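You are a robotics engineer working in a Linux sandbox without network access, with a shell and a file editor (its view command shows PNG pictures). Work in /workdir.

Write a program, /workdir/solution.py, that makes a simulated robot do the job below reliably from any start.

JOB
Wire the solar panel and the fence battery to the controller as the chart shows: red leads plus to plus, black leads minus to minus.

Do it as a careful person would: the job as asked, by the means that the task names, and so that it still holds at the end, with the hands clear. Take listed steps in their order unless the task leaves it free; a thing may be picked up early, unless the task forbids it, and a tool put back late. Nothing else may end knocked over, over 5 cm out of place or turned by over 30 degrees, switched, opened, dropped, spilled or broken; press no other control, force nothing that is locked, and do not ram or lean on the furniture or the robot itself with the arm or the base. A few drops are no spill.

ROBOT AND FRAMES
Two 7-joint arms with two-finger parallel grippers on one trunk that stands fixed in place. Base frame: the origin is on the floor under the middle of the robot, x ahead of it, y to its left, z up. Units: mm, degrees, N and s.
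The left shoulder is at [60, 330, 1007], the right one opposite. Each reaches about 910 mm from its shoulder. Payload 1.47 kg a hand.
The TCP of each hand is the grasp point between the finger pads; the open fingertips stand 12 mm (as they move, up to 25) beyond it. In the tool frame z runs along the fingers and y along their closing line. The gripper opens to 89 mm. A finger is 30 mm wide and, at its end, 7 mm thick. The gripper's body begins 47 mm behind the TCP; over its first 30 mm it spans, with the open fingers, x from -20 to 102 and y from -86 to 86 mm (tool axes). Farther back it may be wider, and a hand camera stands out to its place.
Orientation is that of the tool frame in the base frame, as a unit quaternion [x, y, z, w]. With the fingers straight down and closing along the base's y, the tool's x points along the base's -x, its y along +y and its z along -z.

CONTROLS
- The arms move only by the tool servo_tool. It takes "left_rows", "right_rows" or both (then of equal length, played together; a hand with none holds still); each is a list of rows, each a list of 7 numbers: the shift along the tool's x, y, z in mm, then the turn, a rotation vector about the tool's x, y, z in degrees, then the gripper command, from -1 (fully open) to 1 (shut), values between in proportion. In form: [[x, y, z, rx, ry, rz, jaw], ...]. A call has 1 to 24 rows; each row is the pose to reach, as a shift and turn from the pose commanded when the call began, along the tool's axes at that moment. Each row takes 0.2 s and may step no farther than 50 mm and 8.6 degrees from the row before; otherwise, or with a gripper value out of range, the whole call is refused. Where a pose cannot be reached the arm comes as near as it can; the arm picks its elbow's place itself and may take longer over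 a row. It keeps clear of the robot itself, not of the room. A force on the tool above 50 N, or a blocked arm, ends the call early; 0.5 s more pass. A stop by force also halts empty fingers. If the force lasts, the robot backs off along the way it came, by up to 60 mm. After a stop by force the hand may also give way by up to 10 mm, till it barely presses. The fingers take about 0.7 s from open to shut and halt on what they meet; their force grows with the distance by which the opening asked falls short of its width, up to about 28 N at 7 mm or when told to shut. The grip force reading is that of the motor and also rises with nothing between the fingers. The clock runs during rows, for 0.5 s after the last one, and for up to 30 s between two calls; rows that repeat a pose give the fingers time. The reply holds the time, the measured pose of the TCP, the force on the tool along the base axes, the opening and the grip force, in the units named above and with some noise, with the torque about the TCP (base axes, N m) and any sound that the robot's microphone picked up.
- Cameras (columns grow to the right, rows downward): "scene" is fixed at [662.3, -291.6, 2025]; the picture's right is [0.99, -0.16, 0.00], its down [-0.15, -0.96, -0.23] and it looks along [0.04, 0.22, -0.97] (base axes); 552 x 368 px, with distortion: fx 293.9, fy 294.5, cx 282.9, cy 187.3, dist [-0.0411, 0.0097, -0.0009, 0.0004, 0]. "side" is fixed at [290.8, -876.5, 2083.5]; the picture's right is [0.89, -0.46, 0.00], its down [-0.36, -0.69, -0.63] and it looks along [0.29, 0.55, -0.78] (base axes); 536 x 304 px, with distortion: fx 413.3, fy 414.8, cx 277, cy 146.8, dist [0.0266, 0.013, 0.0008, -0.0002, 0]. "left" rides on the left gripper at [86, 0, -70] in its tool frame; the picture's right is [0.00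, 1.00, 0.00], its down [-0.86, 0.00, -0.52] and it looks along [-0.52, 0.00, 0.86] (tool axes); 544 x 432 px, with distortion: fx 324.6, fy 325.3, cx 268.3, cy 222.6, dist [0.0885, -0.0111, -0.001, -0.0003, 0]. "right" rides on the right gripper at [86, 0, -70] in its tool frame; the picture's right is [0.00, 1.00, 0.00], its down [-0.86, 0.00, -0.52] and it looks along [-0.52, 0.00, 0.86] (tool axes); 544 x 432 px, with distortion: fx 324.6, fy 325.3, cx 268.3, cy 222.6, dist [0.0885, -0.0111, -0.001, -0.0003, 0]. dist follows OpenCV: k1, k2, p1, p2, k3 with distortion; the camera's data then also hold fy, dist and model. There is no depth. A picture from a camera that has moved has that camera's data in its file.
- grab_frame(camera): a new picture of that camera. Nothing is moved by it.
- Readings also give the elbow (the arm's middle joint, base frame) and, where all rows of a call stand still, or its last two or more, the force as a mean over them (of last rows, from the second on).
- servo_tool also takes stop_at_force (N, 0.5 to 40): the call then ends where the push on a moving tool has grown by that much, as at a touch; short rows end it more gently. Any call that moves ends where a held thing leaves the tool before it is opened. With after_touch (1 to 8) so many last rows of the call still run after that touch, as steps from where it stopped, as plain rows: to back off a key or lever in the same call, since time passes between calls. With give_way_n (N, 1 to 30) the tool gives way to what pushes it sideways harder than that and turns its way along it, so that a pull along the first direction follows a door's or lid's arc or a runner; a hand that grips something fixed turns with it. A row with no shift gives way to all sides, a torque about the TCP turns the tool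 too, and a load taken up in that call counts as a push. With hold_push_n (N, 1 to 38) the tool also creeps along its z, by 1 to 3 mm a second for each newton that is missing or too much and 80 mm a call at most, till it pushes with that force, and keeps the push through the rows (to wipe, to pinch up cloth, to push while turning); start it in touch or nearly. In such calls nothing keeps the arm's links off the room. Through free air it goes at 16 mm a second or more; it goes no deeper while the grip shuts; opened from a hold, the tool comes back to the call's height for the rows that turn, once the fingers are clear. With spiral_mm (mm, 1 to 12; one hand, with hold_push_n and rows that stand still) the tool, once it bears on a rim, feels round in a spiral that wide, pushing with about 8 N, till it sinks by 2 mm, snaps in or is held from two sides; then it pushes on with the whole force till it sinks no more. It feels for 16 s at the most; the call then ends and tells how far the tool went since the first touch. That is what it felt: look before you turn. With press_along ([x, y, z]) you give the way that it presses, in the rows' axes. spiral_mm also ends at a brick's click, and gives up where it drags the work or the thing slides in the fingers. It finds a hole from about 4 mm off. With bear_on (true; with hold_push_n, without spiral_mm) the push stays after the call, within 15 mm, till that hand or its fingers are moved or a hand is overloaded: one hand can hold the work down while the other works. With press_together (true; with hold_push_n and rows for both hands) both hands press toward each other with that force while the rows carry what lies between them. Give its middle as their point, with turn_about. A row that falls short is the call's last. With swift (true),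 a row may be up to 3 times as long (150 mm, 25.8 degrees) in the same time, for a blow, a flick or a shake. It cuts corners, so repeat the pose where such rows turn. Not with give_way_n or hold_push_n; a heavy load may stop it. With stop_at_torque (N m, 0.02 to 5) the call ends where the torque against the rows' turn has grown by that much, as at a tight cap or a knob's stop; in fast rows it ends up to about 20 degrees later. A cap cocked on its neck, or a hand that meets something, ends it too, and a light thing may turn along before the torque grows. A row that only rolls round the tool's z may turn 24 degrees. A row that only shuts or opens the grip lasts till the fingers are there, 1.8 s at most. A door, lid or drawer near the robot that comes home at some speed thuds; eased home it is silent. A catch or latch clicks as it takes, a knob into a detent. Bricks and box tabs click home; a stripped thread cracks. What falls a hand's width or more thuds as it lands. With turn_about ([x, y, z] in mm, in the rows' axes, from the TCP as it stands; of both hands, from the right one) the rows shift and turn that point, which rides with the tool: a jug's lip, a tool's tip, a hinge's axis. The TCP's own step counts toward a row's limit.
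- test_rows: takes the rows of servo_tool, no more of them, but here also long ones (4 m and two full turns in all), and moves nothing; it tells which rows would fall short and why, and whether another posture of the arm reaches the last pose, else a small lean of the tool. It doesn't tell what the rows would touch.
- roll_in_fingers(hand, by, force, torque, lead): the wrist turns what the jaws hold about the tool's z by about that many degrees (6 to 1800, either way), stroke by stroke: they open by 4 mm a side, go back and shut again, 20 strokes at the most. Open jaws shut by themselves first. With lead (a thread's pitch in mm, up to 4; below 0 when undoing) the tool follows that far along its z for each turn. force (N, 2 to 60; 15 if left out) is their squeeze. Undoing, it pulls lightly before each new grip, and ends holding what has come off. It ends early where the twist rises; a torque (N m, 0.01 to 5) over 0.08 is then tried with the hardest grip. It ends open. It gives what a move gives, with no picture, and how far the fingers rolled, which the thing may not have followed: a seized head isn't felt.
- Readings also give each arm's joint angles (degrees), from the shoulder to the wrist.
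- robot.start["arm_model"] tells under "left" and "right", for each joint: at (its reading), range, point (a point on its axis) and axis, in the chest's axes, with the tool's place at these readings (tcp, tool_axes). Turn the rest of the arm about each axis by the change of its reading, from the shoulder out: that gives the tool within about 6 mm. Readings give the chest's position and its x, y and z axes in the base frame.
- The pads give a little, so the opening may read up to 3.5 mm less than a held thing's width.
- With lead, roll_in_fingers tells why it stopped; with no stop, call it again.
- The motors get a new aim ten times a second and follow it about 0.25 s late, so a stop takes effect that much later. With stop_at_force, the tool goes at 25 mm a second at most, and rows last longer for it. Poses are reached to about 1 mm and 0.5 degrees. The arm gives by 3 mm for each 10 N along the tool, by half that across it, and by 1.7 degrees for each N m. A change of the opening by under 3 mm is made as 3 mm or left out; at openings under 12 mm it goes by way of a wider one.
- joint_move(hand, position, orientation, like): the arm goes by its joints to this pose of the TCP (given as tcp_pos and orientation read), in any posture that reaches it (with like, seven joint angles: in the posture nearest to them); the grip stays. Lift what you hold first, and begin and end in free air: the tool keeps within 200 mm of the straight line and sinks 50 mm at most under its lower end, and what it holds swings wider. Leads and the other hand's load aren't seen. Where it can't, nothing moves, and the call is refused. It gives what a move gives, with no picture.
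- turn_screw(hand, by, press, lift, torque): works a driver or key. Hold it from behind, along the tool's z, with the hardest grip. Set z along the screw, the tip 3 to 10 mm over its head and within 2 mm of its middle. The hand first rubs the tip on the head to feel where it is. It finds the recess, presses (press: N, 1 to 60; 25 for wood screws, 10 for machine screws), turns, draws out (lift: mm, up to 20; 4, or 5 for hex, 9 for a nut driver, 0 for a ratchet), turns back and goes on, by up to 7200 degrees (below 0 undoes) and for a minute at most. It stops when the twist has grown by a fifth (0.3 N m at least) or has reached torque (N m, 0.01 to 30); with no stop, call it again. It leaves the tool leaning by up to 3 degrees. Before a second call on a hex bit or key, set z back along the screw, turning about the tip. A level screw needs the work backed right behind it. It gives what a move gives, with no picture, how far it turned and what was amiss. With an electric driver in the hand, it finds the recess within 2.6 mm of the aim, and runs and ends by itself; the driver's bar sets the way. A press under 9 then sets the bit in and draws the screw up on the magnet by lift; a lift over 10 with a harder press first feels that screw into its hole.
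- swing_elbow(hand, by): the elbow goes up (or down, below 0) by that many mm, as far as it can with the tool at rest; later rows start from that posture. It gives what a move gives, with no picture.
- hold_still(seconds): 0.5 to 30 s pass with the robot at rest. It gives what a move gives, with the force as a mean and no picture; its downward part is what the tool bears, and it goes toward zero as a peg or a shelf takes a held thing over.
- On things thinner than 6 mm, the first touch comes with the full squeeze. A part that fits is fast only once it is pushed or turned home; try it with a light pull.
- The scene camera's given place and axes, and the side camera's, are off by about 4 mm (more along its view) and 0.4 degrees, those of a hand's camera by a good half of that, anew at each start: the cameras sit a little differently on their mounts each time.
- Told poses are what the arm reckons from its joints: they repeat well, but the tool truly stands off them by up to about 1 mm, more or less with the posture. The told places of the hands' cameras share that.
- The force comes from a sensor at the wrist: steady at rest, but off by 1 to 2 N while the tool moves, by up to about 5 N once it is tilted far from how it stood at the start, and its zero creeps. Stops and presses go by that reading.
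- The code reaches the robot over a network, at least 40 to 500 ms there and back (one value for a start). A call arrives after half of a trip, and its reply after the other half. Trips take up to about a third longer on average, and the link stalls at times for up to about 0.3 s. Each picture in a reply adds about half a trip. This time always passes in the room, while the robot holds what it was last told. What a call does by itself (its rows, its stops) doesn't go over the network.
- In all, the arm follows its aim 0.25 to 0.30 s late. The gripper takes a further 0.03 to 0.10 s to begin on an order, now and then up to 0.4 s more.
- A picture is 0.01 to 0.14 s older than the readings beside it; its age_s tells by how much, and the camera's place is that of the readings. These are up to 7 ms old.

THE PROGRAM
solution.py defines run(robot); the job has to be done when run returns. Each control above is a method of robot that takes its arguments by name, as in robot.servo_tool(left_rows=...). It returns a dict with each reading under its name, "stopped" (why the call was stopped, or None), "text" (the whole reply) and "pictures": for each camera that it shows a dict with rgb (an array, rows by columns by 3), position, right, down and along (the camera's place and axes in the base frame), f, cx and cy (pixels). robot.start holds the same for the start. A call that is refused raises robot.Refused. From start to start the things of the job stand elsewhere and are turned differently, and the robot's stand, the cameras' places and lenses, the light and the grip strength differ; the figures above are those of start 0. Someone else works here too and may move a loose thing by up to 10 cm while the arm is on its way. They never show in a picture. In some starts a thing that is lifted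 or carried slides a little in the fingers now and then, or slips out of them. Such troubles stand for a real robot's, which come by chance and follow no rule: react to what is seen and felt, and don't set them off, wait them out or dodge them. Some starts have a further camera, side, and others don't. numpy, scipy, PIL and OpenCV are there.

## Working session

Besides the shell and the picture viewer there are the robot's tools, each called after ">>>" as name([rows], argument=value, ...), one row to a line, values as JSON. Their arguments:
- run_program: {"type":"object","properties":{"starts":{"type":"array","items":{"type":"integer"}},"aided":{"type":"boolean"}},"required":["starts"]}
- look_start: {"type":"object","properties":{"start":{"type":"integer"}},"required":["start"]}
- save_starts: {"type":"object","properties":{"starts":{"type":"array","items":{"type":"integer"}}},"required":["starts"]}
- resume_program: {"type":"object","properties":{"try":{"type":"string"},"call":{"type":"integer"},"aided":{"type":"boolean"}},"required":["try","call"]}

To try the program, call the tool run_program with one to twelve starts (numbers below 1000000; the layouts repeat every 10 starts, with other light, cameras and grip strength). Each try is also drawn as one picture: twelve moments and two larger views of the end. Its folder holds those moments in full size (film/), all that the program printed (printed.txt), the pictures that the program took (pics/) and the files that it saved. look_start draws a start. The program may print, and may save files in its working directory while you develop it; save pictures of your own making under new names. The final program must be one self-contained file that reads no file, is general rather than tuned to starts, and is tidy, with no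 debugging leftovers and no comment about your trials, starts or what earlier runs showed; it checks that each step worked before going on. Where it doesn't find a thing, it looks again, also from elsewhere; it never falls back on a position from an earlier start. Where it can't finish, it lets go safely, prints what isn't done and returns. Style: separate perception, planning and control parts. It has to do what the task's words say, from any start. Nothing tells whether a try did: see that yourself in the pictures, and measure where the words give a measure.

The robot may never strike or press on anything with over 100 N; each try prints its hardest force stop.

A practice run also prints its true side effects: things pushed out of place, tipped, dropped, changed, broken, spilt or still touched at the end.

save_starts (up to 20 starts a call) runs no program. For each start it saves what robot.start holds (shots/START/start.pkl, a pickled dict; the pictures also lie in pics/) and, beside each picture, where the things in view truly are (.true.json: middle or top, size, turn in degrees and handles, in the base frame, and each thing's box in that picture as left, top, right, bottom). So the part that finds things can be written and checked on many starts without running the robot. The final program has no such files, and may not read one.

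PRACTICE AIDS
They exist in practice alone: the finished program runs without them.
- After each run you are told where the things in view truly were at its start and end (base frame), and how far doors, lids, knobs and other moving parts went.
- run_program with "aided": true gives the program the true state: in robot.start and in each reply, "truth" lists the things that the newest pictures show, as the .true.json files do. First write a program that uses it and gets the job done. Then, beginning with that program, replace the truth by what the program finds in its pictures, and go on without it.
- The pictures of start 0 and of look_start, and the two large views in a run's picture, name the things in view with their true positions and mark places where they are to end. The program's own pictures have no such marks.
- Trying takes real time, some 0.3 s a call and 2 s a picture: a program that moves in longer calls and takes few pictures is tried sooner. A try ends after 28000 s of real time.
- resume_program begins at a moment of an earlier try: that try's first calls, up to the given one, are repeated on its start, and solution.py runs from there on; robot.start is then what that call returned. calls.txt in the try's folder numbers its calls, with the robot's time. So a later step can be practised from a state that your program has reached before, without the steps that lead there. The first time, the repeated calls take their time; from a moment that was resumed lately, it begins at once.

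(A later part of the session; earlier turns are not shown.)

```bash
cd /workdir && cat src/d_planning.py
```

```text
# ============================================================================
# Planning
# ============================================================================

SHOULDER = np.array([60.0, 330.0, 1007.0])
HAND_LENGTH = 247.0         # from the wrist to the TCP
ELBOW_OUT = 62.0            # with the elbow swung out this far, the wrist stays bent in all working poses
TRAVEL_HEIGHT = 150.0       # of the TCP over the bench: the fingertips pass over the battery
CARRY_HEIGHT = 75.0         # ... with a plug whose lead is seated at its other end
TOW_HEIGHT = 265.0          # ... with a plug whose lead trails
STAND_OFF = 28.0            # from the pin's tip to the socket while the camera checks both
LONGEST_HANG = 230.0        # what hangs farther than this from the hand trails on the bench
LAID = 0.85                 # the share of its hanging length over which a lead is laid down
WORK_STRIP = 165.0          # the depth of bench in front of the controller that the plans count on
WORK_WIDTH = 510.0          # ... and its width to either side of the robot


@dataclass
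class Grasp:
    """Where the hand takes a plug or a cord, and its opening on the way there."""
    pose: HandPose
    opening: float


@dataclass
class Handle:
    """A place on a cord, or a plug, by which a lead can be moved."""
    point: np.ndarray
    heading: float          # of the cord or the plug
    pointing: float         # toward the lead's loose tips
    hang: float             # how far the hand lifts it
    slack: float            # the length of cord from here to the lead's far end
    plug: Plug = None


@dataclass
class Clutter:
    """What a grasp on a lead has to miss: boxes that stand firm, loose plugs, and points along the other lead."""
    obstacles: np.ndarray
    plugs: list
    cords: np.ndarray

    def without(self, plug):
        others = [other for other in self.plugs if plug is None or level_distance(other.middle, plug.middle) > 12]
        return Clutter(self.obstacles, others, self.cords)

    def with_boxes(self, *boxes):
        return Clutter(np.vstack([self.obstacles, *boxes]), self.plugs, self.cords)


def azimuth(point, side):
    return heading_of(point - SHOULDER * (1, side, 1))


def overreach(pose, side):
    """How far a pose lies beyond the arm's easy stretch."""
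    along = pose.frame[..., 2]
    to_shoulder = SHOULDER * (1, side, 1) - (pose.tcp - HAND_LENGTH * along)
    axial, radial = (to_shoulder * along).sum(axis=-1), np.linalg.norm(np.cross(to_shoulder, along), axis=-1)
    return np.maximum(np.hypot(axial, radial - 76) - 628, 0)


def in_reach(pose, side):
    """Whether the arm gets to a pose with some stretch and wrist roll to spare."""
    roll = pose.heading - azimuth(pose.tcp, side)
    return (overreach(pose, side) == 0) & (np.abs(roll) <= 160) & (np.abs(pose.heading) <= 172)


def overhang(points, bench_front):
    """How far points lie outside the part of the bench that the plans count on."""
    return np.maximum(np.maximum(bench_front - points[:, 0], np.abs(points[:, 1]) - WORK_WIDTH), 0)


def elbow_correction(elbow, pose, side):
    """How far the elbow has to rise to stand at ELBOW_OUT from the top of its circle."""
    shoulder = SHOULDER * (1, side, 1)
    axis = pose.tcp - HAND_LENGTH * pose.frame[:, 2] - shoulder
    axis /= np.linalg.norm(axis)
    radial = elbow - shoulder - ((elbow - shoulder) @ axis) * axis
    return float(np.linalg.norm(radial) * np.cos(np.radians(ELBOW_OUT)) * np.hypot(*axis[:2]) - radial[2])


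def waypoints(poses, step, turn):
    """The poses after the first, with others between them so that no step is longer or turns more than given."""
    way = []
    for start, end in zip(poses, poses[1:]):
        shift, heading, tilt = end.tcp - start.tcp, end.heading - start.heading, end.tilt - start.tilt
        count = int(np.ceil(max(np.linalg.norm(shift) / step, np.hypot(heading, tilt) / turn)))
        way += [HandPose(start.tcp + k * shift, start.heading + k * heading, start.tilt + k * tilt)
                for k in np.linspace(0, 1, count + 1)[1:]]
    return way


def clearance(poses, shape, obstacles):
    """The least gap between the obstacles and a shape, given in the tool frame, at any of the poses."""
    return box_gaps(np.vstack([placed(shape, pose.tcp, pose.frame) for pose in poses]), obstacles).min()


def reachable(pose, side):
    """The pose itself if it is in reach; else one that is tilted, or tilted and lowered, until it is."""
    options = (HandPose(pose.tcp - drop * UP, pose.heading, pose.tilt + lean)
               for drop in np.arange(0.0, 201.0, 20.0) for lean in (0, 15, -15, 30, -30, 45))
    return next((option for option in options if option.tilt < 60 and in_reach(option, side)), pose)


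def route(poses, side, shape, obstacles, lowest):
    """A way from the first pose to the last over those between, raised until it is clear of the obstacles."""
    for height in lowest + np.arange(0.0, 250.0, 25.0):
        raised = [pose if pose.tcp[2] >= height else reachable(pose.at_height(height), side) for pose in poses]
        if clearance([raised[0], *waypoints(raised, 20, 15)], shape, obstacles) > 10:
            break
    return [*raised, poses[-1]]


# ---- Views -----------------------------------------------------------------

def camera_pose(position, heading, tilt):
    return HandPose(np.asarray(position, float) - tool_frame(heading, tilt) @ CAMERA_PLACE, heading, tilt)


def view_pose(target, side, obstacles, headings, tilts, distances):
    """The first of these poses that is in reach and clear and has the camera aimed at a target; else None."""
    for distance, tilt, heading in itertools.product(distances, tilts, headings):
        position = target - distance * tool_frame(heading, tilt - CAMERA_TILT)[:, 2]
        pose = camera_pose(position, heading, tilt)
        in_sight = point_gaps(np.linspace(target, position, 30)[3:], obstacles).min() > 5
        if in_sight and in_reach(pose, side) and clearance([pose], hand_boxes(FULL_OPENING), obstacles) > 12:
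            return pose
    return None


# ---- Grasps ----------------------------------------------------------------

def pad_pose(corner, heading, tilt):
    """The pose that puts the shut pads' lowest corner, the one away from the camera, at a point."""
    return HandPose(corner - tool_frame(heading, tilt) @ (-15, 0, fingertip_reach(0)), heading, tilt)


def grip_pose(plug, tilt):
    """The pose that holds a plug by its sides, with the fingers ending short of its nose."""
    behind = 30 * np.cos(np.radians(tilt)) - 7
    return pad_pose(plug.middle - behind * direction(plug.heading) - 5.5 * UP, plug.heading, tilt)


def held_shape(tilt):
    """The shape of a hand with a plug in it, in the tool frame."""
    pose = grip_pose(Plug(np.zeros(3), 0.0), tilt)
    return np.vstack([hand_boxes(PLUG_WIDTH), placed(PLUG_SHAPE, -pose.tcp @ pose.frame, pose.frame.T)])


def grasp_fits(grasp, side, clutter):
    """Whether a grasp is in reach, with the hand clear of the obstacles and nothing else at or between the fingers."""
    shape, tip = hand_boxes(grasp.opening), fingertip_reach(0)
    jaws = make_boxes((-15, 15, -grasp.opening / 2, grasp.opening / 2, tip - 45, tip))
    return (in_reach(grasp.pose, side) and clearance([grasp.pose], shape, clutter.obstacles) > 6
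            and np.all(point_gaps(clutter.cords, placed(jaws, grasp.pose.tcp, grasp.pose.frame)) > CORD_WIDTH)
            and all(clearance([grasp.pose], np.vstack([shape[:4], jaws]), plug.boxes) > 1 for plug in clutter.plugs))


def plug_grasp(plug, side, clutter, kind):
    """A grasp in which a lying plug can be put into a socket on a kind of device, or None."""
    tilts = (20, 30, 42, 10) if kind == 'battery' else (20, 30, 42, 10, -2)     # the camera has to pass over its top
    grasps = (Grasp(grip_pose(plug, tilt), opening) for opening in (36, 24) for tilt in tilts)
    return next((grasp for grasp in grasps if grasp_fits(grasp, side, clutter)), None)


def takeable_plug(lead, side, clutter, kind):
    """The innermost plug of a lead that can be taken for a socket as it lies, with its grasp; or None."""
    for plug in sorted(lead.plugs, key=lambda plug: side * plug.middle[1]):
        grasp = plug_grasp(plug, side, clutter.without(plug), kind)
        if grasp is not None:
            return plug, grasp
    return None


def caught_at(lead, battery):
    """The index of the point where a free lead's cord lies hard against the battery, maybe under its edge; or None."""
    gaps = point_gaps(lead.cord, battery.boxes)
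    return gaps.argmin() if lead.anchor is None and gaps.min() < 4 else None


def handles(lead, best, plug_first):
    """The places by which a lead can be moved, nearest to a point of its cord: its middle, or behind its loose plug."""
    cord, last, free = lead.cord, len(lead.cord) - 1, lead.anchor is None
    if best is None:
        best = last // 2 if free else 5
    ends = (cord[0] + cord[-1]) / 2 if free else cord[0]
    ranked = []
    for k in range(3, last - 2):
        hang = min(CORD_STEP * (max(k, last - k) if free else k) + 2 * PLUG_TIP, LONGEST_HANG)
        ranked.append((abs(k - best), Handle(
            cord[k], heading_of(cord[k + 1] - cord[k - 1]), heading_of(ends - cord[k]),
            hang if free or k <= last // 4 else 30.0, CORD_STEP * (last - k))))
    for plug in lead.plugs:
        ranked.append((-1 if plug_first else last if free else 5, Handle(
            plug.middle, plug.heading, plug.heading, LONGEST_HANG if free else 20.0, CORD_LENGTH, plug)))
    return [handle for _, handle in sorted(ranked, key=lambda pair: pair[0])]


def handle_grasp(handle, side, clutter, bench):
    """Any grasp on a handle, or None. A plug may be taken askew, since it is only to be laid down elsewhere."""
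    skews, length = ((0, 25, -25), 0) if handle.plug is None else ((0, 20, -20, 40, -40, 60, -60), 2 * PLUG_TIP)
    headings = sorted(wrapped(handle.heading + np.array([0.0, 180.0])), key=abs)
    for skew, tilt, heading in itertools.product(skews, (20, 5, 35, 48), headings):
        corner = at_height(handle.point - 4 * direction(heading + skew), bench + 1.5)
        grasp = Grasp(pad_pose(corner, heading + skew, tilt), 26 + 0.8 * length * abs(np.sin(np.radians(skew))))
        if grasp_fits(grasp, side, clutter.without(handle.plug)):
            return grasp
    return None


def takeable_handle(choices, side, clutter, bench, bench_front):
    """The first of some handles that can be taken, with its grasp; or None."""
    for handle in choices:
        grasp = (handle.plug or handle.point[0] > bench_front) and handle_grasp(handle, side, clutter, bench)
        if grasp:
            return handle, grasp
    return None


# ---- Carrying leads --------------------------------------------------------

def socket_view_pose(socket):
    """The pose from which the camera sees both the held plug and the socket before it."""
    middle = socket.mouth - (STAND_OFF + PLUG_TIP) * direction(socket.heading) + 12 * UP
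    return grip_pose(Plug(middle, socket.heading), 42)


def carrying_poses(start, socket, side, device, bench, bench_front, trailing):
    """The poses that take a plug to a socket, round the front of the device on its side.

    If the lead's other plug trails, they run high, so that it follows closely and is left in the open, not drawn
    against the device or off the bench; and they come down before the device, so that no cord drapes over it.
    """
    goal = socket_view_pose(socket)
    outline_points = corners(device.boxes).reshape(-1, 3)
    front, outer = outline_points[:, 0].min(), (side * outline_points[:, 1]).max()
    lane, out = min(goal.tcp[0] + 10, front - 40), side * start.tcp[1]
    way = []
    if trailing:
        inner = min(side * socket.mouth[1] + 215, outer + 100)
        wide = max(out - 30, np.clip(inner + 130, outer + 70, outer + 140))
        if start.tcp[0] > front and out < outer + 30:
            way.append(HandPose(np.array([start.tcp[0], side * wide, bench + CARRY_HEIGHT]), start.heading, start.tilt))
        way += [HandPose(np.array([max(lane, bench_front + 50), side * y, bench + TOW_HEIGHT]), -side * 35.0, start.tilt)
                for y in (wide, inner)]
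    elif start.tcp[0] > lane and out > outer:
        way.append(HandPose(np.array([lane, side * max(out - 50, outer), bench + CARRY_HEIGHT]), start.heading / 2,
                            start.tilt))
    if lane < goal.tcp[0] and (trailing or out > side * goal.tcp[1] + 120):
        way.append(HandPose(np.array([lane, goal.tcp[1] + side * 50, goal.tcp[2] + 20]), -side * 15.0, start.tilt))
    return [start, *(reachable(pose, side) for pose in way), goal]


def laying_poses(home, handle, grasp, side, anchor, clutter, bench_front):
    """The poses that set a hanging lead down tips first, in a clear place near home, and lay it toward the robot."""
    tips = home + grid_points(np.arange(-60.0, 301.0, 15.0), np.arange(-300.0, 301.0, 15.0))
    heading = float(np.clip(wrapped(grasp.pose.heading - handle.pointing), -95, 95))
    stages = [pad_pose(tips + np.array([-back, 0, up]) * handle.hang + 8 * UP, heading, grasp.pose.tilt)
              for back, up in ((0, 1), (0.15, 0.85), (0.55, 0.55), (LAID, 0))]
    strips = np.vstack([make_boxes((x - LAID * handle.hang, x, y - 35, y + 35, z, z + 60)) for x, y, z in tips])
    cost = (0.05 * level_distance(tips, home) + 1.5 * overreach(stages[0], side)
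            + 20 * overhang(tips - (LAID * handle.hang, 0, 0), bench_front)
            + 3 * np.maximum(50 - box_gaps(strips, clutter.obstacles), 0)
            + 1.5 * np.maximum(25 - point_gaps(clutter.cords, strips).min(axis=0, initial=25), 0))
    if anchor is not None:
        cost += 5 * np.maximum(np.linalg.norm(tips + handle.hang * UP - anchor.boot, axis=1) - handle.slack + 30, 0)
        lines = np.linspace(anchor.boot - 25 * direction(anchor.heading), tips, 15)
        cost += 500 * np.any([point_gaps(points, clutter.obstacles).min(axis=1) < 5 for points in lines], axis=0)
    return [reachable(HandPose(stage.tcp[cost.argmin()], heading, stage.tilt), side) for stage in stages]


def release_pose(pose, side, obstacles, bench, bench_front):
    """Where to let go of a lead after a setback: on the open bench, and with upright fingers, on which no cord hooks.

    The way there slants, so that what hangs is laid out and does not pile up round the hand.
    """
    below, steps = at_height(pose.tcp, bench + 30), np.arange(-150.0, 151.0, 15.0)
    spots = below + grid_points(steps, steps)
    cost = (np.abs(level_distance(spots, below) - 0.6 * (pose.tcp[2] - below[2]))
            + 20 * overhang(spots, bench_front + 30) + 4 * np.maximum(65 - point_gaps(spots, obstacles).min(axis=1), 0))
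    for spot, tilt in itertools.product(spots[np.argsort(cost)[:60]], (5.0, 25.0)):
        goal = HandPose(spot, pose.heading, tilt)
        if in_reach(goal, side) and clearance([*waypoints([pose, goal], 20, 15), goal], hand_boxes(26), obstacles) > 2:
            return goal
    return HandPose(below, pose.heading, pose.tilt)


# ---- Sliding the battery ---------------------------------------------------
# A state of the battery is its middle and heading, (x, y, z, heading). A push runs on an arc: it sets out at a turn
# from the battery's heading and bends by so many degrees for each mm.

ON_FRONT, ON_RIGHT, ON_BACK, ON_LEFT = 0.0, 90.0, 180.0, 270.0
PUSH_STANCES = {    # the height of the touch over the sockets, the hand's tilt and its opening
    ON_FRONT: (2, 28, 80), ON_RIGHT: (28, 12, 50), ON_BACK: (22, -6, 80), ON_LEFT: (28, -12, 50)}
PUSH_BENDS = (0.0, 0.15, -0.15, 0.3, -0.3, 0.45, -0.45)
PUSH_LENGTHS = np.arange(0.0, 181.0, 10.0)
MAY_SHIFT, MAY_TURN = 46.0, 27.0    # how far from where it stood the battery may end
BATTERY_OUTLINE = BATTERY_SIZE * np.vstack([grid_points((-0.5, 0.5), (-0.5, 0, 0.17, 0.33)),
                                            grid_points(np.linspace(-0.5, 0.5, 7), (0.5,))])


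def battery_state(battery):
    return np.array([*(battery.face + BATTERY_SIZE[0] / 2 * direction(battery.heading)), battery.heading])


def battery_at(state):
    return Device('battery', state[:3] - BATTERY_SIZE[0] / 2 * direction(state[3]), state[3])


def battery_boxes(states):
    return np.vstack([battery_at(state).boxes for state in states])


def pushed(states, turn, bend, length):
    swing = bend * length
    chord = (length * np.sinc(swing / 360))[..., None] * direction(states[..., 3] + turn + swing / 2)
    return np.concatenate([states[..., :3] + chord, (states[..., 3] + swing)[..., None]], axis=-1)


def push_pose(states, turn, short=0.0):
    """The right hand's pose with the front or rear edges of both fingertips on a side of the battery, or short of it."""
    rise, tilt, opening = PUSH_STANCES[turn]
    heading, to_side = states[..., 3] + turn % 180, BATTERY_SIZE[1 if turn % 180 else 0] / 2
    touch = states[..., :3] - (to_side + short) * direction(states[..., 3] + turn) + rise * UP
    return HandPose(touch - tool_frame(heading, tilt) @ (15 * np.sign(tilt), 0, fingertip_reach(opening)), heading, tilt)


def push_effort(turn, length):
    return (length > 0) * (8 + 6 * (turn == ON_BACK)) + 0.03 * length


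def penalty(excesses):
    """What a state costs whose measures exceed their limits by so much, or come near to them."""
    return sum(np.maximum(excess + 8, 0) + 3 * np.maximum(excess, 0) for excess in excesses)


@dataclass
class Push:
    start: np.ndarray
    turn: float
    bend: float
    length: float

    @property
    def states(self):
        return pushed(self.start, self.turn, self.bend, PUSH_LENGTHS[PUSH_LENGTHS <= self.length])

    @property
    def opening(self):
        return PUSH_STANCES[self.turn][2]


class BatteryPlanner:
    """Plans to slide the battery aside for the wiring, where it is in the way, and back to its place afterward."""

    def __init__(self, home, controller, fixed, bench_front):
        self.home, self.fixed, self.bench_front = home, fixed, bench_front
        self.socket = controller.socket('black', RIGHT)

    def outline(self, states):
        """Points round the battery: how far before the controller's last socket they lie, and how far to its right."""
        local = (self.socket.mouth - spread(states, BATTERY_OUTLINE)) @ level_frame(self.socket.heading)
        return local[..., 0], local[..., 1]

    def cord_needed(self, states):
        """The length of cord from that socket round the battery's left end to its own minus socket."""
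        depth, width, _ = BATTERY_SIZE
        marks = np.array([(-depth / 2 - 55, -SOCKET_PITCH / 2, 0), (-depth / 2, width / 2, 0), (depth / 2, width / 2, 0)])
        end, *left_corners = spread(states, marks).swapaxes(0, 1)
        start, length = self.socket.mouth - 55 * direction(self.socket.heading), 30.0
        for corner in left_corners:
            in_the_way = np.cross(end - start, corner - start)[:, 2] < 0
            length += in_the_way * level_distance(end, corner)
            end = np.where(in_the_way[:, None], corner, end)
        return length + level_distance(start, end)

    def crowding(self, states):
        """How far each state reaches into the room that the controller's plugs and their cords need."""
        before, right = self.outline(states)
        return np.minimum(56 - before, 16 - right).max(axis=1)

    def wiring_excesses(self, states):
        """For the wiring it has to leave room for the hand and before itself, in a cord's reach and facing the robot."""
        before, right = self.outline(states)
        return [np.minimum(before - 15, 67 - right).max(axis=1), before.max(axis=1) - 118,
                self.cord_needed(states) - (CORD_LENGTH - 50), np.abs(wrapped(states[:, 3] - self.socket.heading + 6)) - 46]

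    def resting_excesses(self, states):
        """In the end it has to stand in its place, clear of the controller's plugs and with the cords slack."""
        return [level_distance(states, self.home) - MAY_SHIFT, np.abs(wrapped(states[:, 3] - self.home[3])) - MAY_TURN,
                self.crowding(states), self.cord_needed(states) - (CORD_LENGTH - 10)]

    def return_costs(self, states, turn):
        """For each state, the least cost of bringing it to rest with at most one push on a side."""
        bends, lengths = np.meshgrid(PUSH_BENDS, PUSH_LENGTHS)
        ends = pushed(states[:, None, None], turn, bends, lengths)
        excesses = np.reshape(self.resting_excesses(ends.reshape(-1, 4)), (-1, *ends.shape[:3]))
        free = np.logical_and.accumulate(in_reach(push_pose(ends, turn, 20), RIGHT) & (excesses[2] < 0), axis=1)
        return np.where(free | (lengths == 0), penalty(excesses) + push_effort(turn, lengths), np.inf).min(axis=(1, 2))

    def pushes_aside(self, battery):
        def cost(states):
            costs = penalty(self.wiring_excesses(states))
            hopeful = costs < costs.min() + 16
            cells, index = np.unique(np.round(states[hopeful] / 5), axis=0, return_inverse=True)
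            back = np.minimum(self.return_costs(5 * cells, ON_RIGHT), self.return_costs(5 * cells, ON_BACK))
            costs[hopeful] += np.minimum(back, 300)[index.ravel()] - 300
            return costs

        start = battery_state(battery)
        return self.cheapest(start, PUSH_STANCES, cost) if np.max(self.wiring_excesses(start[None])) > 0 else []

    def pushes_back(self, battery):
        start = battery_state(battery)
        if np.max(self.resting_excesses(start[None])[:2]) <= 0:
            return []
        return self.cheapest(start, (ON_RIGHT, ON_BACK, ON_LEFT), lambda states: penalty(self.resting_excesses(states)))

    def free_length(self, start, turn, bend):
        """How far a push can go with the hand in reach, the battery on the bench and neither meeting a fixed thing."""
        push = Push(start, turn, bend, PUSH_LENGTHS[-1])
        gaps, shape = box_gaps(battery_boxes(push.states), self.fixed), hand_boxes(push.opening)
        for k, state in enumerate(push.states):
            pose = push_pose(state, turn, 0 if k else 12)
            if (gaps[k] < min(5, gaps[0] - 0.5) or state[0] < min(self.bench_front + 55, start[0])
                    or not in_reach(pose, RIGHT) or clearance([pose], shape, self.fixed) < 6):
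                return PUSH_LENGTHS[max(k - 1, 0)]
        return push.length

    def cheapest(self, start, turns, cost):
        """The one or two pushes that lower a cost of states most for their effort; none if none is worth it."""
        arcs = list(itertools.product(turns, PUSH_BENDS))
        firsts = np.array([(*arc, length) for arc in arcs
                           for length in PUSH_LENGTHS[PUSH_LENGTHS <= self.free_length(start, *arc)]])
        seconds = np.array([(*arc, length) for arc in arcs for length in PUSH_LENGTHS])
        halfway = pushed(start, *firsts.T)
        ends = pushed(halfway[:, None], *seconds.T)
        costs = cost(ends.reshape(-1, 4)).reshape(ends.shape[:2])
        costs += push_effort(firsts[:, :1], firsts[:, 2:]) + push_effort(seconds[:, 0], seconds[:, 2])
        free = {}
        for i, j in zip(*np.unravel_index(np.argsort(costs, axis=None), costs.shape)):
            turn, bend, length = seconds[j]
            if length and (i, turn, bend) not in free:
                free[i, turn, bend] = self.free_length(halfway[i], turn, bend)
            if not length or length <= free[i, turn, bend]:
                return [push for push in (Push(start, *firsts[i]), Push(halfway[i], *seconds[j])) if push.length]
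```

```bash
cd /workdir && cat src/e_control.py
```

```text
# ============================================================================
# Control
# ============================================================================

GUARD_FORCE = 12.0          # ends any slow move near the things on the bench
TUG_FORCE = 25.0            # more than it takes to draw a cord from under the battery's edge
SLIDE_FORCE = 36.0          # more than it takes to slide the battery
LIGHT_PULL = 2.5            # a seated plug holds against this
IN_HOLE = 4.5               # a pin that has gone this far past the socket's face is in the hole
PUSH_STEPS = [(18, 0)] * 7 + [(20, rock) for rock in (2, 0, -2, 0, 4, 4, 0, -4, -4, 0)] + [
    (26, rock) for rock in (0, 3, 6, 6, 3, 0, -3, -6, -6, -3, 0, 0)]        # each a force and a tilt about the pin


class Setback(Exception):
    """A step has not worked out; the job recovers from it and tries again."""


class Arm:
    """One arm with its gripper and camera, and their latest readings."""

    def __init__(self, robot, side):
        self.robot, self.side = robot, side
        self.name = 'left' if side == LEFT else 'right'
        self.asked_opening = FULL_OPENING
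        self.mount_error = np.zeros(3)
        self.read(robot.start)

    def read(self, reply):
        self.reply = reply
        self.frame = Rotation.from_quat(reply[f'{self.name}_orientation']).as_matrix()
        self.pose = HandPose(np.array(reply[f'{self.name}_tcp_pos'], float),
                             float(wrapped(heading_of(self.frame[:, 1]) + 90.0)),
                             float(np.degrees(np.arctan2(self.frame[2, 0], -self.frame[2, 2]))))
        self.force = np.array(reply[f'{self.name}_ft_force'], float)
        self.elbow = np.array(reply[f'{self.name}_elbow'], float)
        self.opening = reply[f'{self.name}_width']

    def call(self, control, **arguments):
        try:
            self.read(control(**arguments))
        except self.robot.Refused as refusal:
            raise Setback(f'a move was refused ({refusal})') from None

    def move(self, *poses, step=36.0, rest=0, **options):
        """Pass through poses; False if the move was stopped or fell short."""
        way = waypoints([self.pose, *poses], step, 7.0) + [poses[-1] if poses else self.pose] * rest
        jaw = 1 - 2 * self.asked_opening / FULL_OPENING
        for first in range(0, len(way), 24):
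            part = way[first:first + 24]
            rows = [[*((pose.tcp - self.pose.tcp) @ self.frame).tolist(),
                     *Rotation.from_matrix(self.frame.T @ pose.frame).as_rotvec(degrees=True).tolist(), jaw]
                    for pose in part]
            self.call(self.robot.servo_tool, **{f'{self.name}_rows': rows}, **options)
            if self.reply['stopped'] or np.linalg.norm(self.pose.tcp - part[-1].tcp) > 12:
                return False
        return True

    def shift(self, shift, **options):
        return self.move(self.pose.shifted(shift), **options)

    def go(self, *poses, **options):
        """Pass through poses, and take it as a setback if that fails."""
        if not self.move(*poses, **options):
            raise Setback('the hand met something' if self.reply['stopped'] else 'the arm fell short of its goal')

    def creep(self, *poses):
        self.go(*poses, step=20, stop_at_force=GUARD_FORCE)

    def travel(self, goal, obstacles, bench):
        """Take the empty hand to a pose over the bench, in legs after each of which the elbow is set back."""
        shape = hand_boxes(max(self.opening, self.asked_opening))
        for leg in waypoints([self.pose, *route([self.pose, goal], self.side, shape, obstacles, bench + TRAVEL_HEIGHT)],
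                             200, 40):
            self.go(leg)
            correction = elbow_correction(self.elbow, self.pose, self.side)
            if abs(correction) > 25:
                self.call(self.robot.swing_elbow, hand=self.name, by=correction)

    def swing(self, pose):
        """Go by the joints to a pose in free air, with the elbow out so that the wrist stays bent."""
        turn = azimuth(pose.tcp, self.side)
        self.call(self.robot.joint_move, hand=self.name, position=pose.tcp.tolist(),
                  orientation=Rotation.from_matrix(pose.frame).as_quat().tolist(),
                  like=[-self.side * turn - 95, 60, 118, 135, -70, 70, self.side * (pose.heading - turn) + 50])

    def grip(self, opening):
        self.asked_opening = opening
        self.move(rest=2)

    @property
    def holds_plug(self):
        return self.asked_opening == 0 and abs(self.opening - PLUG_WIDTH) < 2.5

    def look(self):
        picture = self.robot.grab_frame(camera=self.name)['pictures'][self.name]
        return View(picture, self.pose.tcp, self.frame, self.opening, self.mount_error)

    def calibrate(self, views):
        """Correct the camera's place, in these views and all later ones, by where they show the open fingers."""
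        error, _ = mount_error(views)
        self.mount_error = self.mount_error + error
        for view in views:
            view.position = view.position + view.tool @ error


def take(arm, grasp, obstacles, bench, lift):
    """Come down on a grasp until the fingertips touch, rise by lift and shut; gives the height over the plan's."""
    arm.asked_opening = grasp.opening
    arm.travel(grasp.pose.at_height(bench + TRAVEL_HEIGHT), obstacles, bench)
    arm.creep(grasp.pose.shifted(18 * UP))
    arm.move(grasp.pose.shifted(-7 * UP), step=2, stop_at_force=4)
    if arm.pose.tcp[2] - grasp.pose.tcp[2] > 6:
        raise Setback('the fingers came down on something')
    arm.shift(lift * UP)
    arm.grip(0)
    return arm.pose.tcp[2] - grasp.pose.tcp[2]


def let_go(arm, opening, away):
    """Open the fingers a little and draw the hand off."""
    arm.grip(opening)
    arm.shift(away, step=20)


class Insertion:
    """Seats a held plug by feel, given the pose at which its pin's tip meets the mouth of the socket."""

    def __init__(self, arm, touch, mouth):
        self.arm, self.touch = arm, touch
        self.ahead = direction(touch.heading)
        self.tip = (mouth - touch.tcp) @ touch.frame
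        self.unloaded = arm.force

    @property
    def depth(self):
        return (self.arm.pose.tcp - self.touch.tcp) @ self.ahead

    @property
    def push(self):
        return (self.unloaded - self.arm.force) @ self.ahead

    def carry_out(self):
        """True if the plug has snapped in and stays there."""
        self.arm.creep(self.touch.shifted(-18 * self.ahead), self.touch.shifted(-5 * self.ahead))
        self.unloaded = self.arm.force
        self.arm.move(self.touch.shifted(7 * self.ahead), step=1.5, stop_at_force=7)
        seated = self.find_hole() and self.push_home() and self.holds_against_pull()
        self.press(0)
        return seated

    def press(self, force, rock=0.0):
        """One small step toward a push of this force, giving way to side loads and tilted about the pin by rock."""
        arm = self.arm
        sideways, missing = arm.force - self.unloaded + self.push * self.ahead, force - self.push
        tip = (arm.pose.tcp + arm.frame @ self.tip + np.clip(0.3 * sideways, -1.2, 1.2)
               + (min(0.5 * missing, 2) if missing > 0 else 0.35 * missing) * self.ahead)
        heading, tilt = self.touch.heading, self.touch.tilt + rock
        arm.move(HandPose(tip - tool_frame(heading, tilt) @ self.tip, heading, tilt), step=1, rest=2)

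    def find_hole(self):
        """Let the pin slide into the hole, or else feel round for it."""
        for width in (None, 4, 10):
            if width is not None:
                self.press(0)
                self.arm.move(rest=2, hold_push_n=9, spiral_mm=width, press_along=(self.ahead @ self.arm.frame).tolist())
            for _ in range(3):
                if self.depth < IN_HOLE:
                    self.press(11)
            if self.depth >= IN_HOLE:
                return True
        return False

    def push_home(self):
        """Push ever harder, and rock a plug that binds, until it is heard to snap in."""
        for force, rock in PUSH_STEPS:
            if 'snap' in self.arm.reply['text'] or self.depth > 22 or not self.arm.holds_plug:
                break
            self.press(force, rock)
        return 'snap' in self.arm.reply['text']

    def holds_against_pull(self):
        least = self.depth - 3
        for _ in range(8):
            if self.depth > least and self.push > -LIGHT_PULL:
                self.press(-LIGHT_PULL - 2)
        return self.depth > least


def slide_battery(arm, push, obstacles, bench):
    """Make a push and draw the hand off again."""
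    poses = [push_pose(state, push.turn) for state in push.states]
    start = push_pose(push.start, push.turn, short=12)
    arm.asked_opening = push.opening
    arm.travel(start.at_height(bench + TRAVEL_HEIGHT), obstacles, bench)
    arm.creep(start)
    arm.move(*poses, stop_at_force=SLIDE_FORCE)
    for _ in range(3):      # the arm gives under the load, so the hand lags
        if (arm.reply['stopped'] or level_distance(arm.pose.tcp, poses[-1].tcp) < 3
                or np.linalg.norm(arm.force) > SLIDE_FORCE):
            break
        arm.move(poses[-1], step=5, stop_at_force=SLIDE_FORCE - 10)
    back = arm.pose.shifted(-12 * direction(push.states[-1, 3] + push.turn))
    for _ in range(3):
        if level_distance(arm.pose.tcp, back.tcp) > 3:
            arm.move(back, step=7)
```

```bash
cd /workdir && cat src/f_job.py
```

```text
# ============================================================================
# The job
# ============================================================================

DEVICE_ON = {LEFT: 'panel', RIGHT: 'battery'}
COLOURS_ON = {LEFT: ('black', 'red'), RIGHT: ('red', 'black')}      # the inner sockets first
ATTEMPTS = 10               # for each lead, in each round
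ROUNDS = 3
CLEAR_LEAD = 1.15           # the score above which a lead is taken as found


@dataclass(frozen=True)
class Terminal:
    """One of the eight sockets: the side whose arm and leads serve it, its colour and the device it is on."""
    side: int
    colour: str
    kind: str

    def __str__(self):
        pair = f' {DEVICE_ON[self.side]}' if self.kind == 'controller' else ''
        return f"the {self.kind}'s{pair} {'plus' if self.colour == 'red' else 'minus'} socket"


def terminals(side, colour):
    """A lead's two sockets, in the order that leaves its second plug lying where no other cord runs."""
    ends = [Terminal(side, colour, kind) for kind in ('controller', DEVICE_ON[side])]
    return ends[::-1] if (side, colour) == (RIGHT, 'black') else ends


TERMINALS = [terminal for side in (RIGHT, LEFT) for colour in COLOURS_ON[side] for terminal in terminals(side, colour)]


class Job:
    """What is known of the bench, and the steps that wire it."""

    def __init__(self, robot):
        self.arms = {side: Arm(robot, side) for side in (LEFT, RIGHT)}
        self.devices = {}
        self.seated = set()
        self.bench = None
        self.battery_home = None
        self.battery_slid = False

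    # ---- What is known -----------------------------------------------------

    def socket(self, terminal):
        return self.devices[terminal.kind].socket(terminal.colour, terminal.side if terminal.kind == 'controller' else 0)

    def seated_plugs(self, side, colour):
        return [self.socket(end).seated_plug for end in terminals(side, colour) if end in self.seated]

    def device_boxes(self, *but):
        return np.vstack([device.boxes for kind, device in self.devices.items() if kind not in but])

    @property
    def obstacles(self):
        return np.vstack([self.device_boxes(), *(self.socket(end).seated_plug.boxes for end in self.seated)])

    def clutter(self, leads, colour):
        others = [lead.points for other, lead in leads.items() if other != colour]
        return Clutter(self.obstacles, [plug for lead in leads.values() for plug in lead.plugs],
                       np.vstack([np.zeros((0, 3)), *others]))

    @property
    def bench_front(self):
        return self.devices['controller'].face[0] - WORK_STRIP

    @property
    def battery_planner(self):
        plugs = [self.socket(end).seated_plug.boxes for end in self.seated if end.kind != 'battery']
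        return BatteryPlanner(self.battery_home, self.devices['controller'],
                              np.vstack([self.device_boxes('battery'), *plugs]), self.bench_front)

    def place(self, ahead, left, up=0.0):
        """A point measured from the bench under the middle of the controller's face."""
        return at_height(self.devices['controller'].face, self.bench) + (ahead, left, up)

    # ---- Looking -----------------------------------------------------------

    def survey(self):
        """Find the three devices and the bench's height, and calibrate both cameras on the way."""
        for attempt in range(3):
            back, up, skew = -25.0 * attempt, 40.0 * attempt, (0, 15, -15)[attempt]
            views = {}
            for side, spots in ((LEFT, ((510, 200, -15), (530, 20, -25))), (RIGHT, ((510, -230, 10), (530, -50, 20)))):
                arm = self.arms[side]
                views[side] = []
                for x, y, heading in spots:
                    arm.go(camera_pose((x + back, y, 1040 + up), heading + skew, 50))
                    views[side].append(arm.look())
                self.park(arm)
                arm.calibrate(views[side] + [arm.look()])
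            controller = find_devices(views[LEFT], np.arange(700.0, 861.0, 8.0)).get('controller')
            if controller is None:
                continue
            self.bench = controller.face[2] + 3 - SOCKET_HEIGHT
            heights = [self.bench + SOCKET_HEIGHT]
            found = {side: find_devices(views[side], heights) for side in views}
            self.devices = {**self.devices, **found[RIGHT], **found[LEFT]}
            if len(self.devices) == 3:
                return
        missing = {'controller', 'panel', 'battery'} - set(self.devices)
        raise Setback(f"cannot find the {' or the '.join(sorted(missing))}")

    def look_at(self, arm, target, headings, tilts, distances):
        """A view of a target from the first pose that suits, or None if none does."""
        pose = view_pose(target, arm.side, self.device_boxes(), headings, tilts, distances)
        if pose is None:
            return None
        arm.asked_opening = FULL_OPENING
        arm.travel(pose, self.obstacles, self.bench)
        return arm.look()

    def find_battery(self):
        """Measure the battery's pose afresh, since it stands loose. Where someone else puts it, there it belongs."""
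        arm, known = self.arms[RIGHT], self.devices['battery']
        looks = [(known.face, known.heading)] + [(self.place(x, y, SOCKET_HEIGHT), heading) for x, y, heading in (
            (-40, -220, 0), (-60, -120, 25), (0, -300, -25), (-60, -120, -25), (60, -260, 25))]
        for target, heading in looks:
            view = self.look_at(arm, target, (heading, 0), (58, 48), (290, 350))
            if view is not None:
                battery = tracked_battery(view, known) or find_devices([view], [known.face[2]]).get('battery')
                if battery is not None:
                    moved = level_distance(battery.face, known.face) > 30 and not self.battery_slid
                    if moved or self.battery_home is None:
                        self.battery_home = battery_state(battery)
                    self.devices['battery'] = battery
                    return battery
        raise Setback('cannot find the battery')

    def bench_map(self, view, colour, middle, reach):
        seated = [self.socket(end).seated_plug for end in self.seated]
        front = self.bench_front - 15
        area = (max(middle[0] - reach, front - 70), middle[0] + reach, middle[1] - reach, middle[1] + reach)
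        return BenchMap(view, colour, self.bench, front, self.device_boxes(), seated, area)

    def find_leads(self, side, wanted):
        """The leads of a side by colour, looking from more places until the wanted ones show."""
        spots = [(-100, 390), (40, 390), (-110, 200), (-130, 520), (130, 300), (-120, 40)]
        if any(self.seated_plugs(side, colour) for colour in wanted):
            spots.insert(0, (-110, 240))
        leads, maps = {}, []
        for count, (x, y) in enumerate(spots, 1):
            target = self.place(x, side * y)
            view = self.look_at(self.arms[side], target, (0, -side * 25, side * 25), (33, 42), (380, 320))
            for colour in COLOURS_ON[side] if view is not None else ():
                maps.append(self.bench_map(view, colour, target, 330))
                seated = self.seated_plugs(side, colour)
                lead = maps[-1].seated_lead(*seated) if len(seated) == 2 else maps[-1].lead(*seated)
                if lead is not None and lead.score > (leads[colour].score if colour in leads else CLEAR_LEAD):
                    leads[colour] = lead
            if all(colour in leads and (count > 1 or leads[colour].beyond_doubt) for colour in wanted):
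                return leads
        for colour in set(wanted) - set(leads):
            parts = [chart.partial_lead(*self.seated_plugs(side, colour)) for chart in maps if chart.colour == colour]
            parts = [part for part in parts if part is not None and part.score > 0.4]
            if parts:
                leads[colour] = max(parts, key=lambda part: part.score)
        return leads

    def hover(self, arm, colour, point, heading, attempt):
        """The map of a near view of a point that is about to be grasped; each attempt looks from another side."""
        heading = heading + (0, 30, -30)[attempt % 3]
        view = self.look_at(arm, point, (heading, 0, -arm.side * 40), (33, 45, 55), (245, 300, 360))
        if view is None:
            raise Setback('there is no place from which to look closely')
        return self.bench_map(view, colour, point, 70)

    def check_sockets(self, side):
        """Look at the sockets of a side and forget any plug that is not in its socket after all."""
        arm = self.arms[side]
        for kind in ('controller', DEVICE_ON[side]):
            doubtful = [end for end in self.seated if end.side == side and end.kind == kind]
            for turn in (0, 30, -30):
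                if not doubtful:
                    break
                socket = self.socket(doubtful[0])
                view = self.look_at(arm, socket.seated_plug.middle, (socket.heading + turn,), (48, 56), (240, 300))
                doubtful = [end for end in doubtful if view is None or not plug_is_seated(view, self.socket(end))]
            self.seated.difference_update(doubtful)

    # ---- Making room -------------------------------------------------------

    def slide(self, push):
        arm = self.arms[RIGHT]
        self.battery_slid = True
        self.unwind(arm)
        slide_battery(arm, push, self.obstacles, self.bench)
        self.devices['battery'] = battery_at(push.states[-1])
        self.rise(arm, TRAVEL_HEIGHT)

    def move_battery_aside(self):
        """Slide the battery aside if it stands in the way, after moving any lead that it would run over or shut in."""
        for attempt in range(7):
            battery = self.find_battery()
            pushes = self.battery_planner.pushes_aside(battery)
            if not pushes:
                return
            sweep = np.vstack([battery_boxes(push.states) for push in pushes])
            loose = [colour for colour in COLOURS_ON[RIGHT] if not self.seated_plugs(RIGHT, colour)]
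            leads = self.find_leads(RIGHT, loose)
            for colour in [colour for colour in loose if colour in leads and attempt < 4]:
                lead, clutter = leads[colour], self.clutter(leads, colour)
                shut_in = takeable_plug(lead, RIGHT, clutter.with_boxes(sweep[-1:]), 'battery') is None
                if point_gaps(lead.points, sweep).min() < (150 if shut_in else 3):
                    if self.relay(self.arms[RIGHT], colour, lead, clutter, sweep):
                        break
            else:
                self.slide(pushes[0])

    def put_battery_back(self):
        """Slide the battery back to where it stood, if it is far from there."""
        for _ in range(6):
            try:
                self.unwind(self.arms[RIGHT])
                battery = self.find_battery()
                pushes = self.battery_planner.pushes_back(battery)
                if not pushes:
                    return
                self.slide(pushes[0])
            except Setback as setback:
                print(f'Setback while putting the battery back: {setback}')
                self.recover(self.arms[RIGHT])

    def relay(self, arm, colour, lead, clutter, *keep_clear, plug_first=False):
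        """Lay a lead where its plugs are easy to take, clear of some further boxes; False if it cannot be reached.

        A cord that is caught at the battery's edge is only drawn free.
        """
        side, battery = arm.side, self.devices['battery']
        caught = caught_at(lead, battery)
        choice = takeable_handle(handles(lead, caught, plug_first), side, clutter, self.bench, self.bench_front)
        if choice is None:
            return False
        handle, grasp = choice
        take(arm, grasp, self.obstacles, self.bench, lift=0.8)
        if not 0.8 < arm.opening < (2 * CORD_WIDTH - 2 if handle.plug is None else grasp.opening):
            raise Setback(f'the fingers missed the {colour} lead')
        if caught is None:
            home = at_height(self.devices[DEVICE_ON[side]].socket(colour).mouth, self.bench) + (-45, side * 60, 0)
            laying = laying_poses(home, handle, grasp, side, lead.anchor, clutter.with_boxes(*keep_clear),
                                  self.bench_front)
            lifted = reachable(arm.pose.shifted(min(handle.hang, 110) * UP), side)
            arm.creep(lifted, *route([lifted, laying[0]], side, hand_boxes(arm.opening), self.obstacles,
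                                     self.bench + handle.hang + 35), *laying[1:])
        else:
            away = direction(heading_of(lead.cord[caught] - battery_state(battery)[:3]))
            arm.move(reachable(arm.pose.shifted(45 * away + 8 * UP), side), step=4, stop_at_force=TUG_FORCE)
        let_go(arm, arm.opening + 20, 40 * UP)
        return True

    # ---- Wiring ------------------------------------------------------------

    def wire(self, side, colour):
        """Seat both plugs of a lead, trying again after each setback."""
        arm = self.arms[side]
        for attempt in range(ATTEMPTS):
            open_ends = [end for end in terminals(side, colour) if end not in self.seated]
            if not open_ends:
                return
            try:
                self.unwind(arm)
                if side == RIGHT:
                    self.move_battery_aside()
                self.connect(arm, open_ends[0], attempt)
            except Setback as setback:
                print(f'Setback at {open_ends[0]}: {setback}')
                self.recover(arm)
                self.check_sockets(side)

    def connect(self, arm, terminal, attempt):
        """Bring a loose plug into a socket, or else lay its lead out so that the next attempt can."""
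        side, colour = terminal.side, terminal.colour
        leads = self.find_leads(side, [colour])
        if colour not in leads:
            raise Setback(f'cannot find the {colour} lead')
        lead, clutter = leads[colour], self.clutter(leads if attempt < ATTEMPTS - 2 else {colour: leads[colour]}, colour)
        choice = takeable_plug(lead, side, clutter, terminal.kind)
        if choice is None or caught_at(lead, self.devices['battery']) is not None:
            if not self.relay(arm, colour, lead, clutter, plug_first=attempt % 3 == 2):
                raise Setback(f'the {colour} lead cannot be reached')
            return
        plug, grasp = choice
        near = self.hover(arm, colour, plug.middle, plug.heading, attempt).plug_near(plug)
        if level_distance(near.middle, plug.middle) < 8 and abs(wrapped(near.heading - plug.heading)) < 15:
            grasp = Grasp(grip_pose(near, grasp.pose.tilt), grasp.opening)
        else:
            grasp = plug_grasp(near, side, clutter.without(plug).without(near), terminal.kind)
        if near.score < 0.5 or grasp is None:
            raise Setback(f'the {colour} plug is not where it was seen')
        rise = take(arm, grasp, self.obstacles, self.bench, lift=1.5)
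        if not arm.holds_plug:
            raise Setback(f'the fingers missed the {colour} plug')
        arm.creep(arm.pose.shifted(10 * UP - 10 * direction(near.heading)))
        socket, tilt = self.socket(terminal), grasp.pose.tilt
        poses = carrying_poses(arm.pose, socket, side, self.devices[DEVICE_ON[side]], self.bench, self.bench_front,
                               trailing=lead.anchor is None)
        arm.creep(*route(poses, side, held_shape(tilt), self.obstacles, self.bench + CARRY_HEIGHT))
        self.insert(arm, socket, tilt, rise)
        self.seated.add(terminal)
        let_go(arm, 24, 60 * UP - 15 * direction(socket.heading))

    def insert(self, arm, socket, tilt, rise):
        """Line the held plug up with a socket by sight and seat it; look again if the first try fails."""
        level = grip_pose(Plug(np.zeros(3), 0.0), tilt).shifted(rise * UP)
        for _ in range(2):
            if not arm.holds_plug:
                raise Setback('the plug has slipped out of the fingers')
            view = arm.look()
            frame = arm.frame @ level.frame.T
            offset = held_plug_offset(view, arm.pose.tcp - frame @ level.tcp, frame)
            seen = find_socket(view, socket)
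            if seen is None or offset is None:
                raise Setback('the socket is not where it was seen' if seen is None else 'the held plug does not show')
            middle = seen.mouth - level_frame(seen.heading) @ (offset + (PLUG_TIP, 0, -rise))
            if Insertion(arm, grip_pose(Plug(middle, seen.heading), tilt), seen.mouth).carry_out():
                return
            arm.go(arm.pose.shifted(-30 * direction(seen.heading)), step=4, stop_at_force=35)
            arm.creep(socket_view_pose(seen))
        raise Setback('the plug does not go home')

    # ---- Resting and recovering --------------------------------------------

    def rise(self, arm, height):
        if arm.pose.tcp[2] < self.bench + height:
            arm.move(reachable(arm.pose.at_height(self.bench + height), arm.side), step=25)

    def unwind(self, arm):
        """Bring the arm back to its plain posture, high over its side of the bench."""
        self.rise(arm, 260)
        arm.swing(HandPose(self.place(-170, arm.side * 300, 270), 0.0, 33.0))

    def park(self, arm):
        if self.bench is not None:
            self.rise(arm, 260)
        arm.swing(HandPose(np.array([450.0, arm.side * 450.0, 1050.0]), arm.side * 10.0, 20.0))

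    def recover(self, arm):
        """Lay down whatever the hand holds, open it and lift it clear."""
        try:
            if arm.asked_opening == 0:
                if arm.opening > 0.8 and arm.pose.tcp[2] > self.bench + 45:
                    arm.move(release_pose(arm.pose, arm.side, self.obstacles, self.bench, self.bench_front),
                             step=15, stop_at_force=7)
                arm.grip(26)
            self.rise(arm, TRAVEL_HEIGHT)
        except Setback as setback:
            print(f'Setback while letting go: {setback}')

    def carry_out(self):
        for arm in self.arms.values():
            self.park(arm)
        self.survey()
        for _ in range(ROUNDS):
            for side in (RIGHT, LEFT):
                if any(end.side == side and end not in self.seated for end in TERMINALS):
                    for colour in COLOURS_ON[side]:
                        self.wire(side, colour)
                    if side == RIGHT:
                        self.put_battery_back()
                    self.check_sockets(side)
                    self.park(self.arms[side])
            if self.seated.issuperset(TERMINALS):
                return


def run(robot):
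    job = Job(robot)
    try:
        job.carry_out()
    except Setback as setback:
        print(f'Giving up: {setback}')
        for arm in job.arms.values():
            job.recover(arm)
    empty = [str(terminal) for terminal in TERMINALS if terminal not in job.seated]
    print(f"Not done: no plug in {', '.join(empty)}." if empty else 'Done: all eight plugs are seated.')
```

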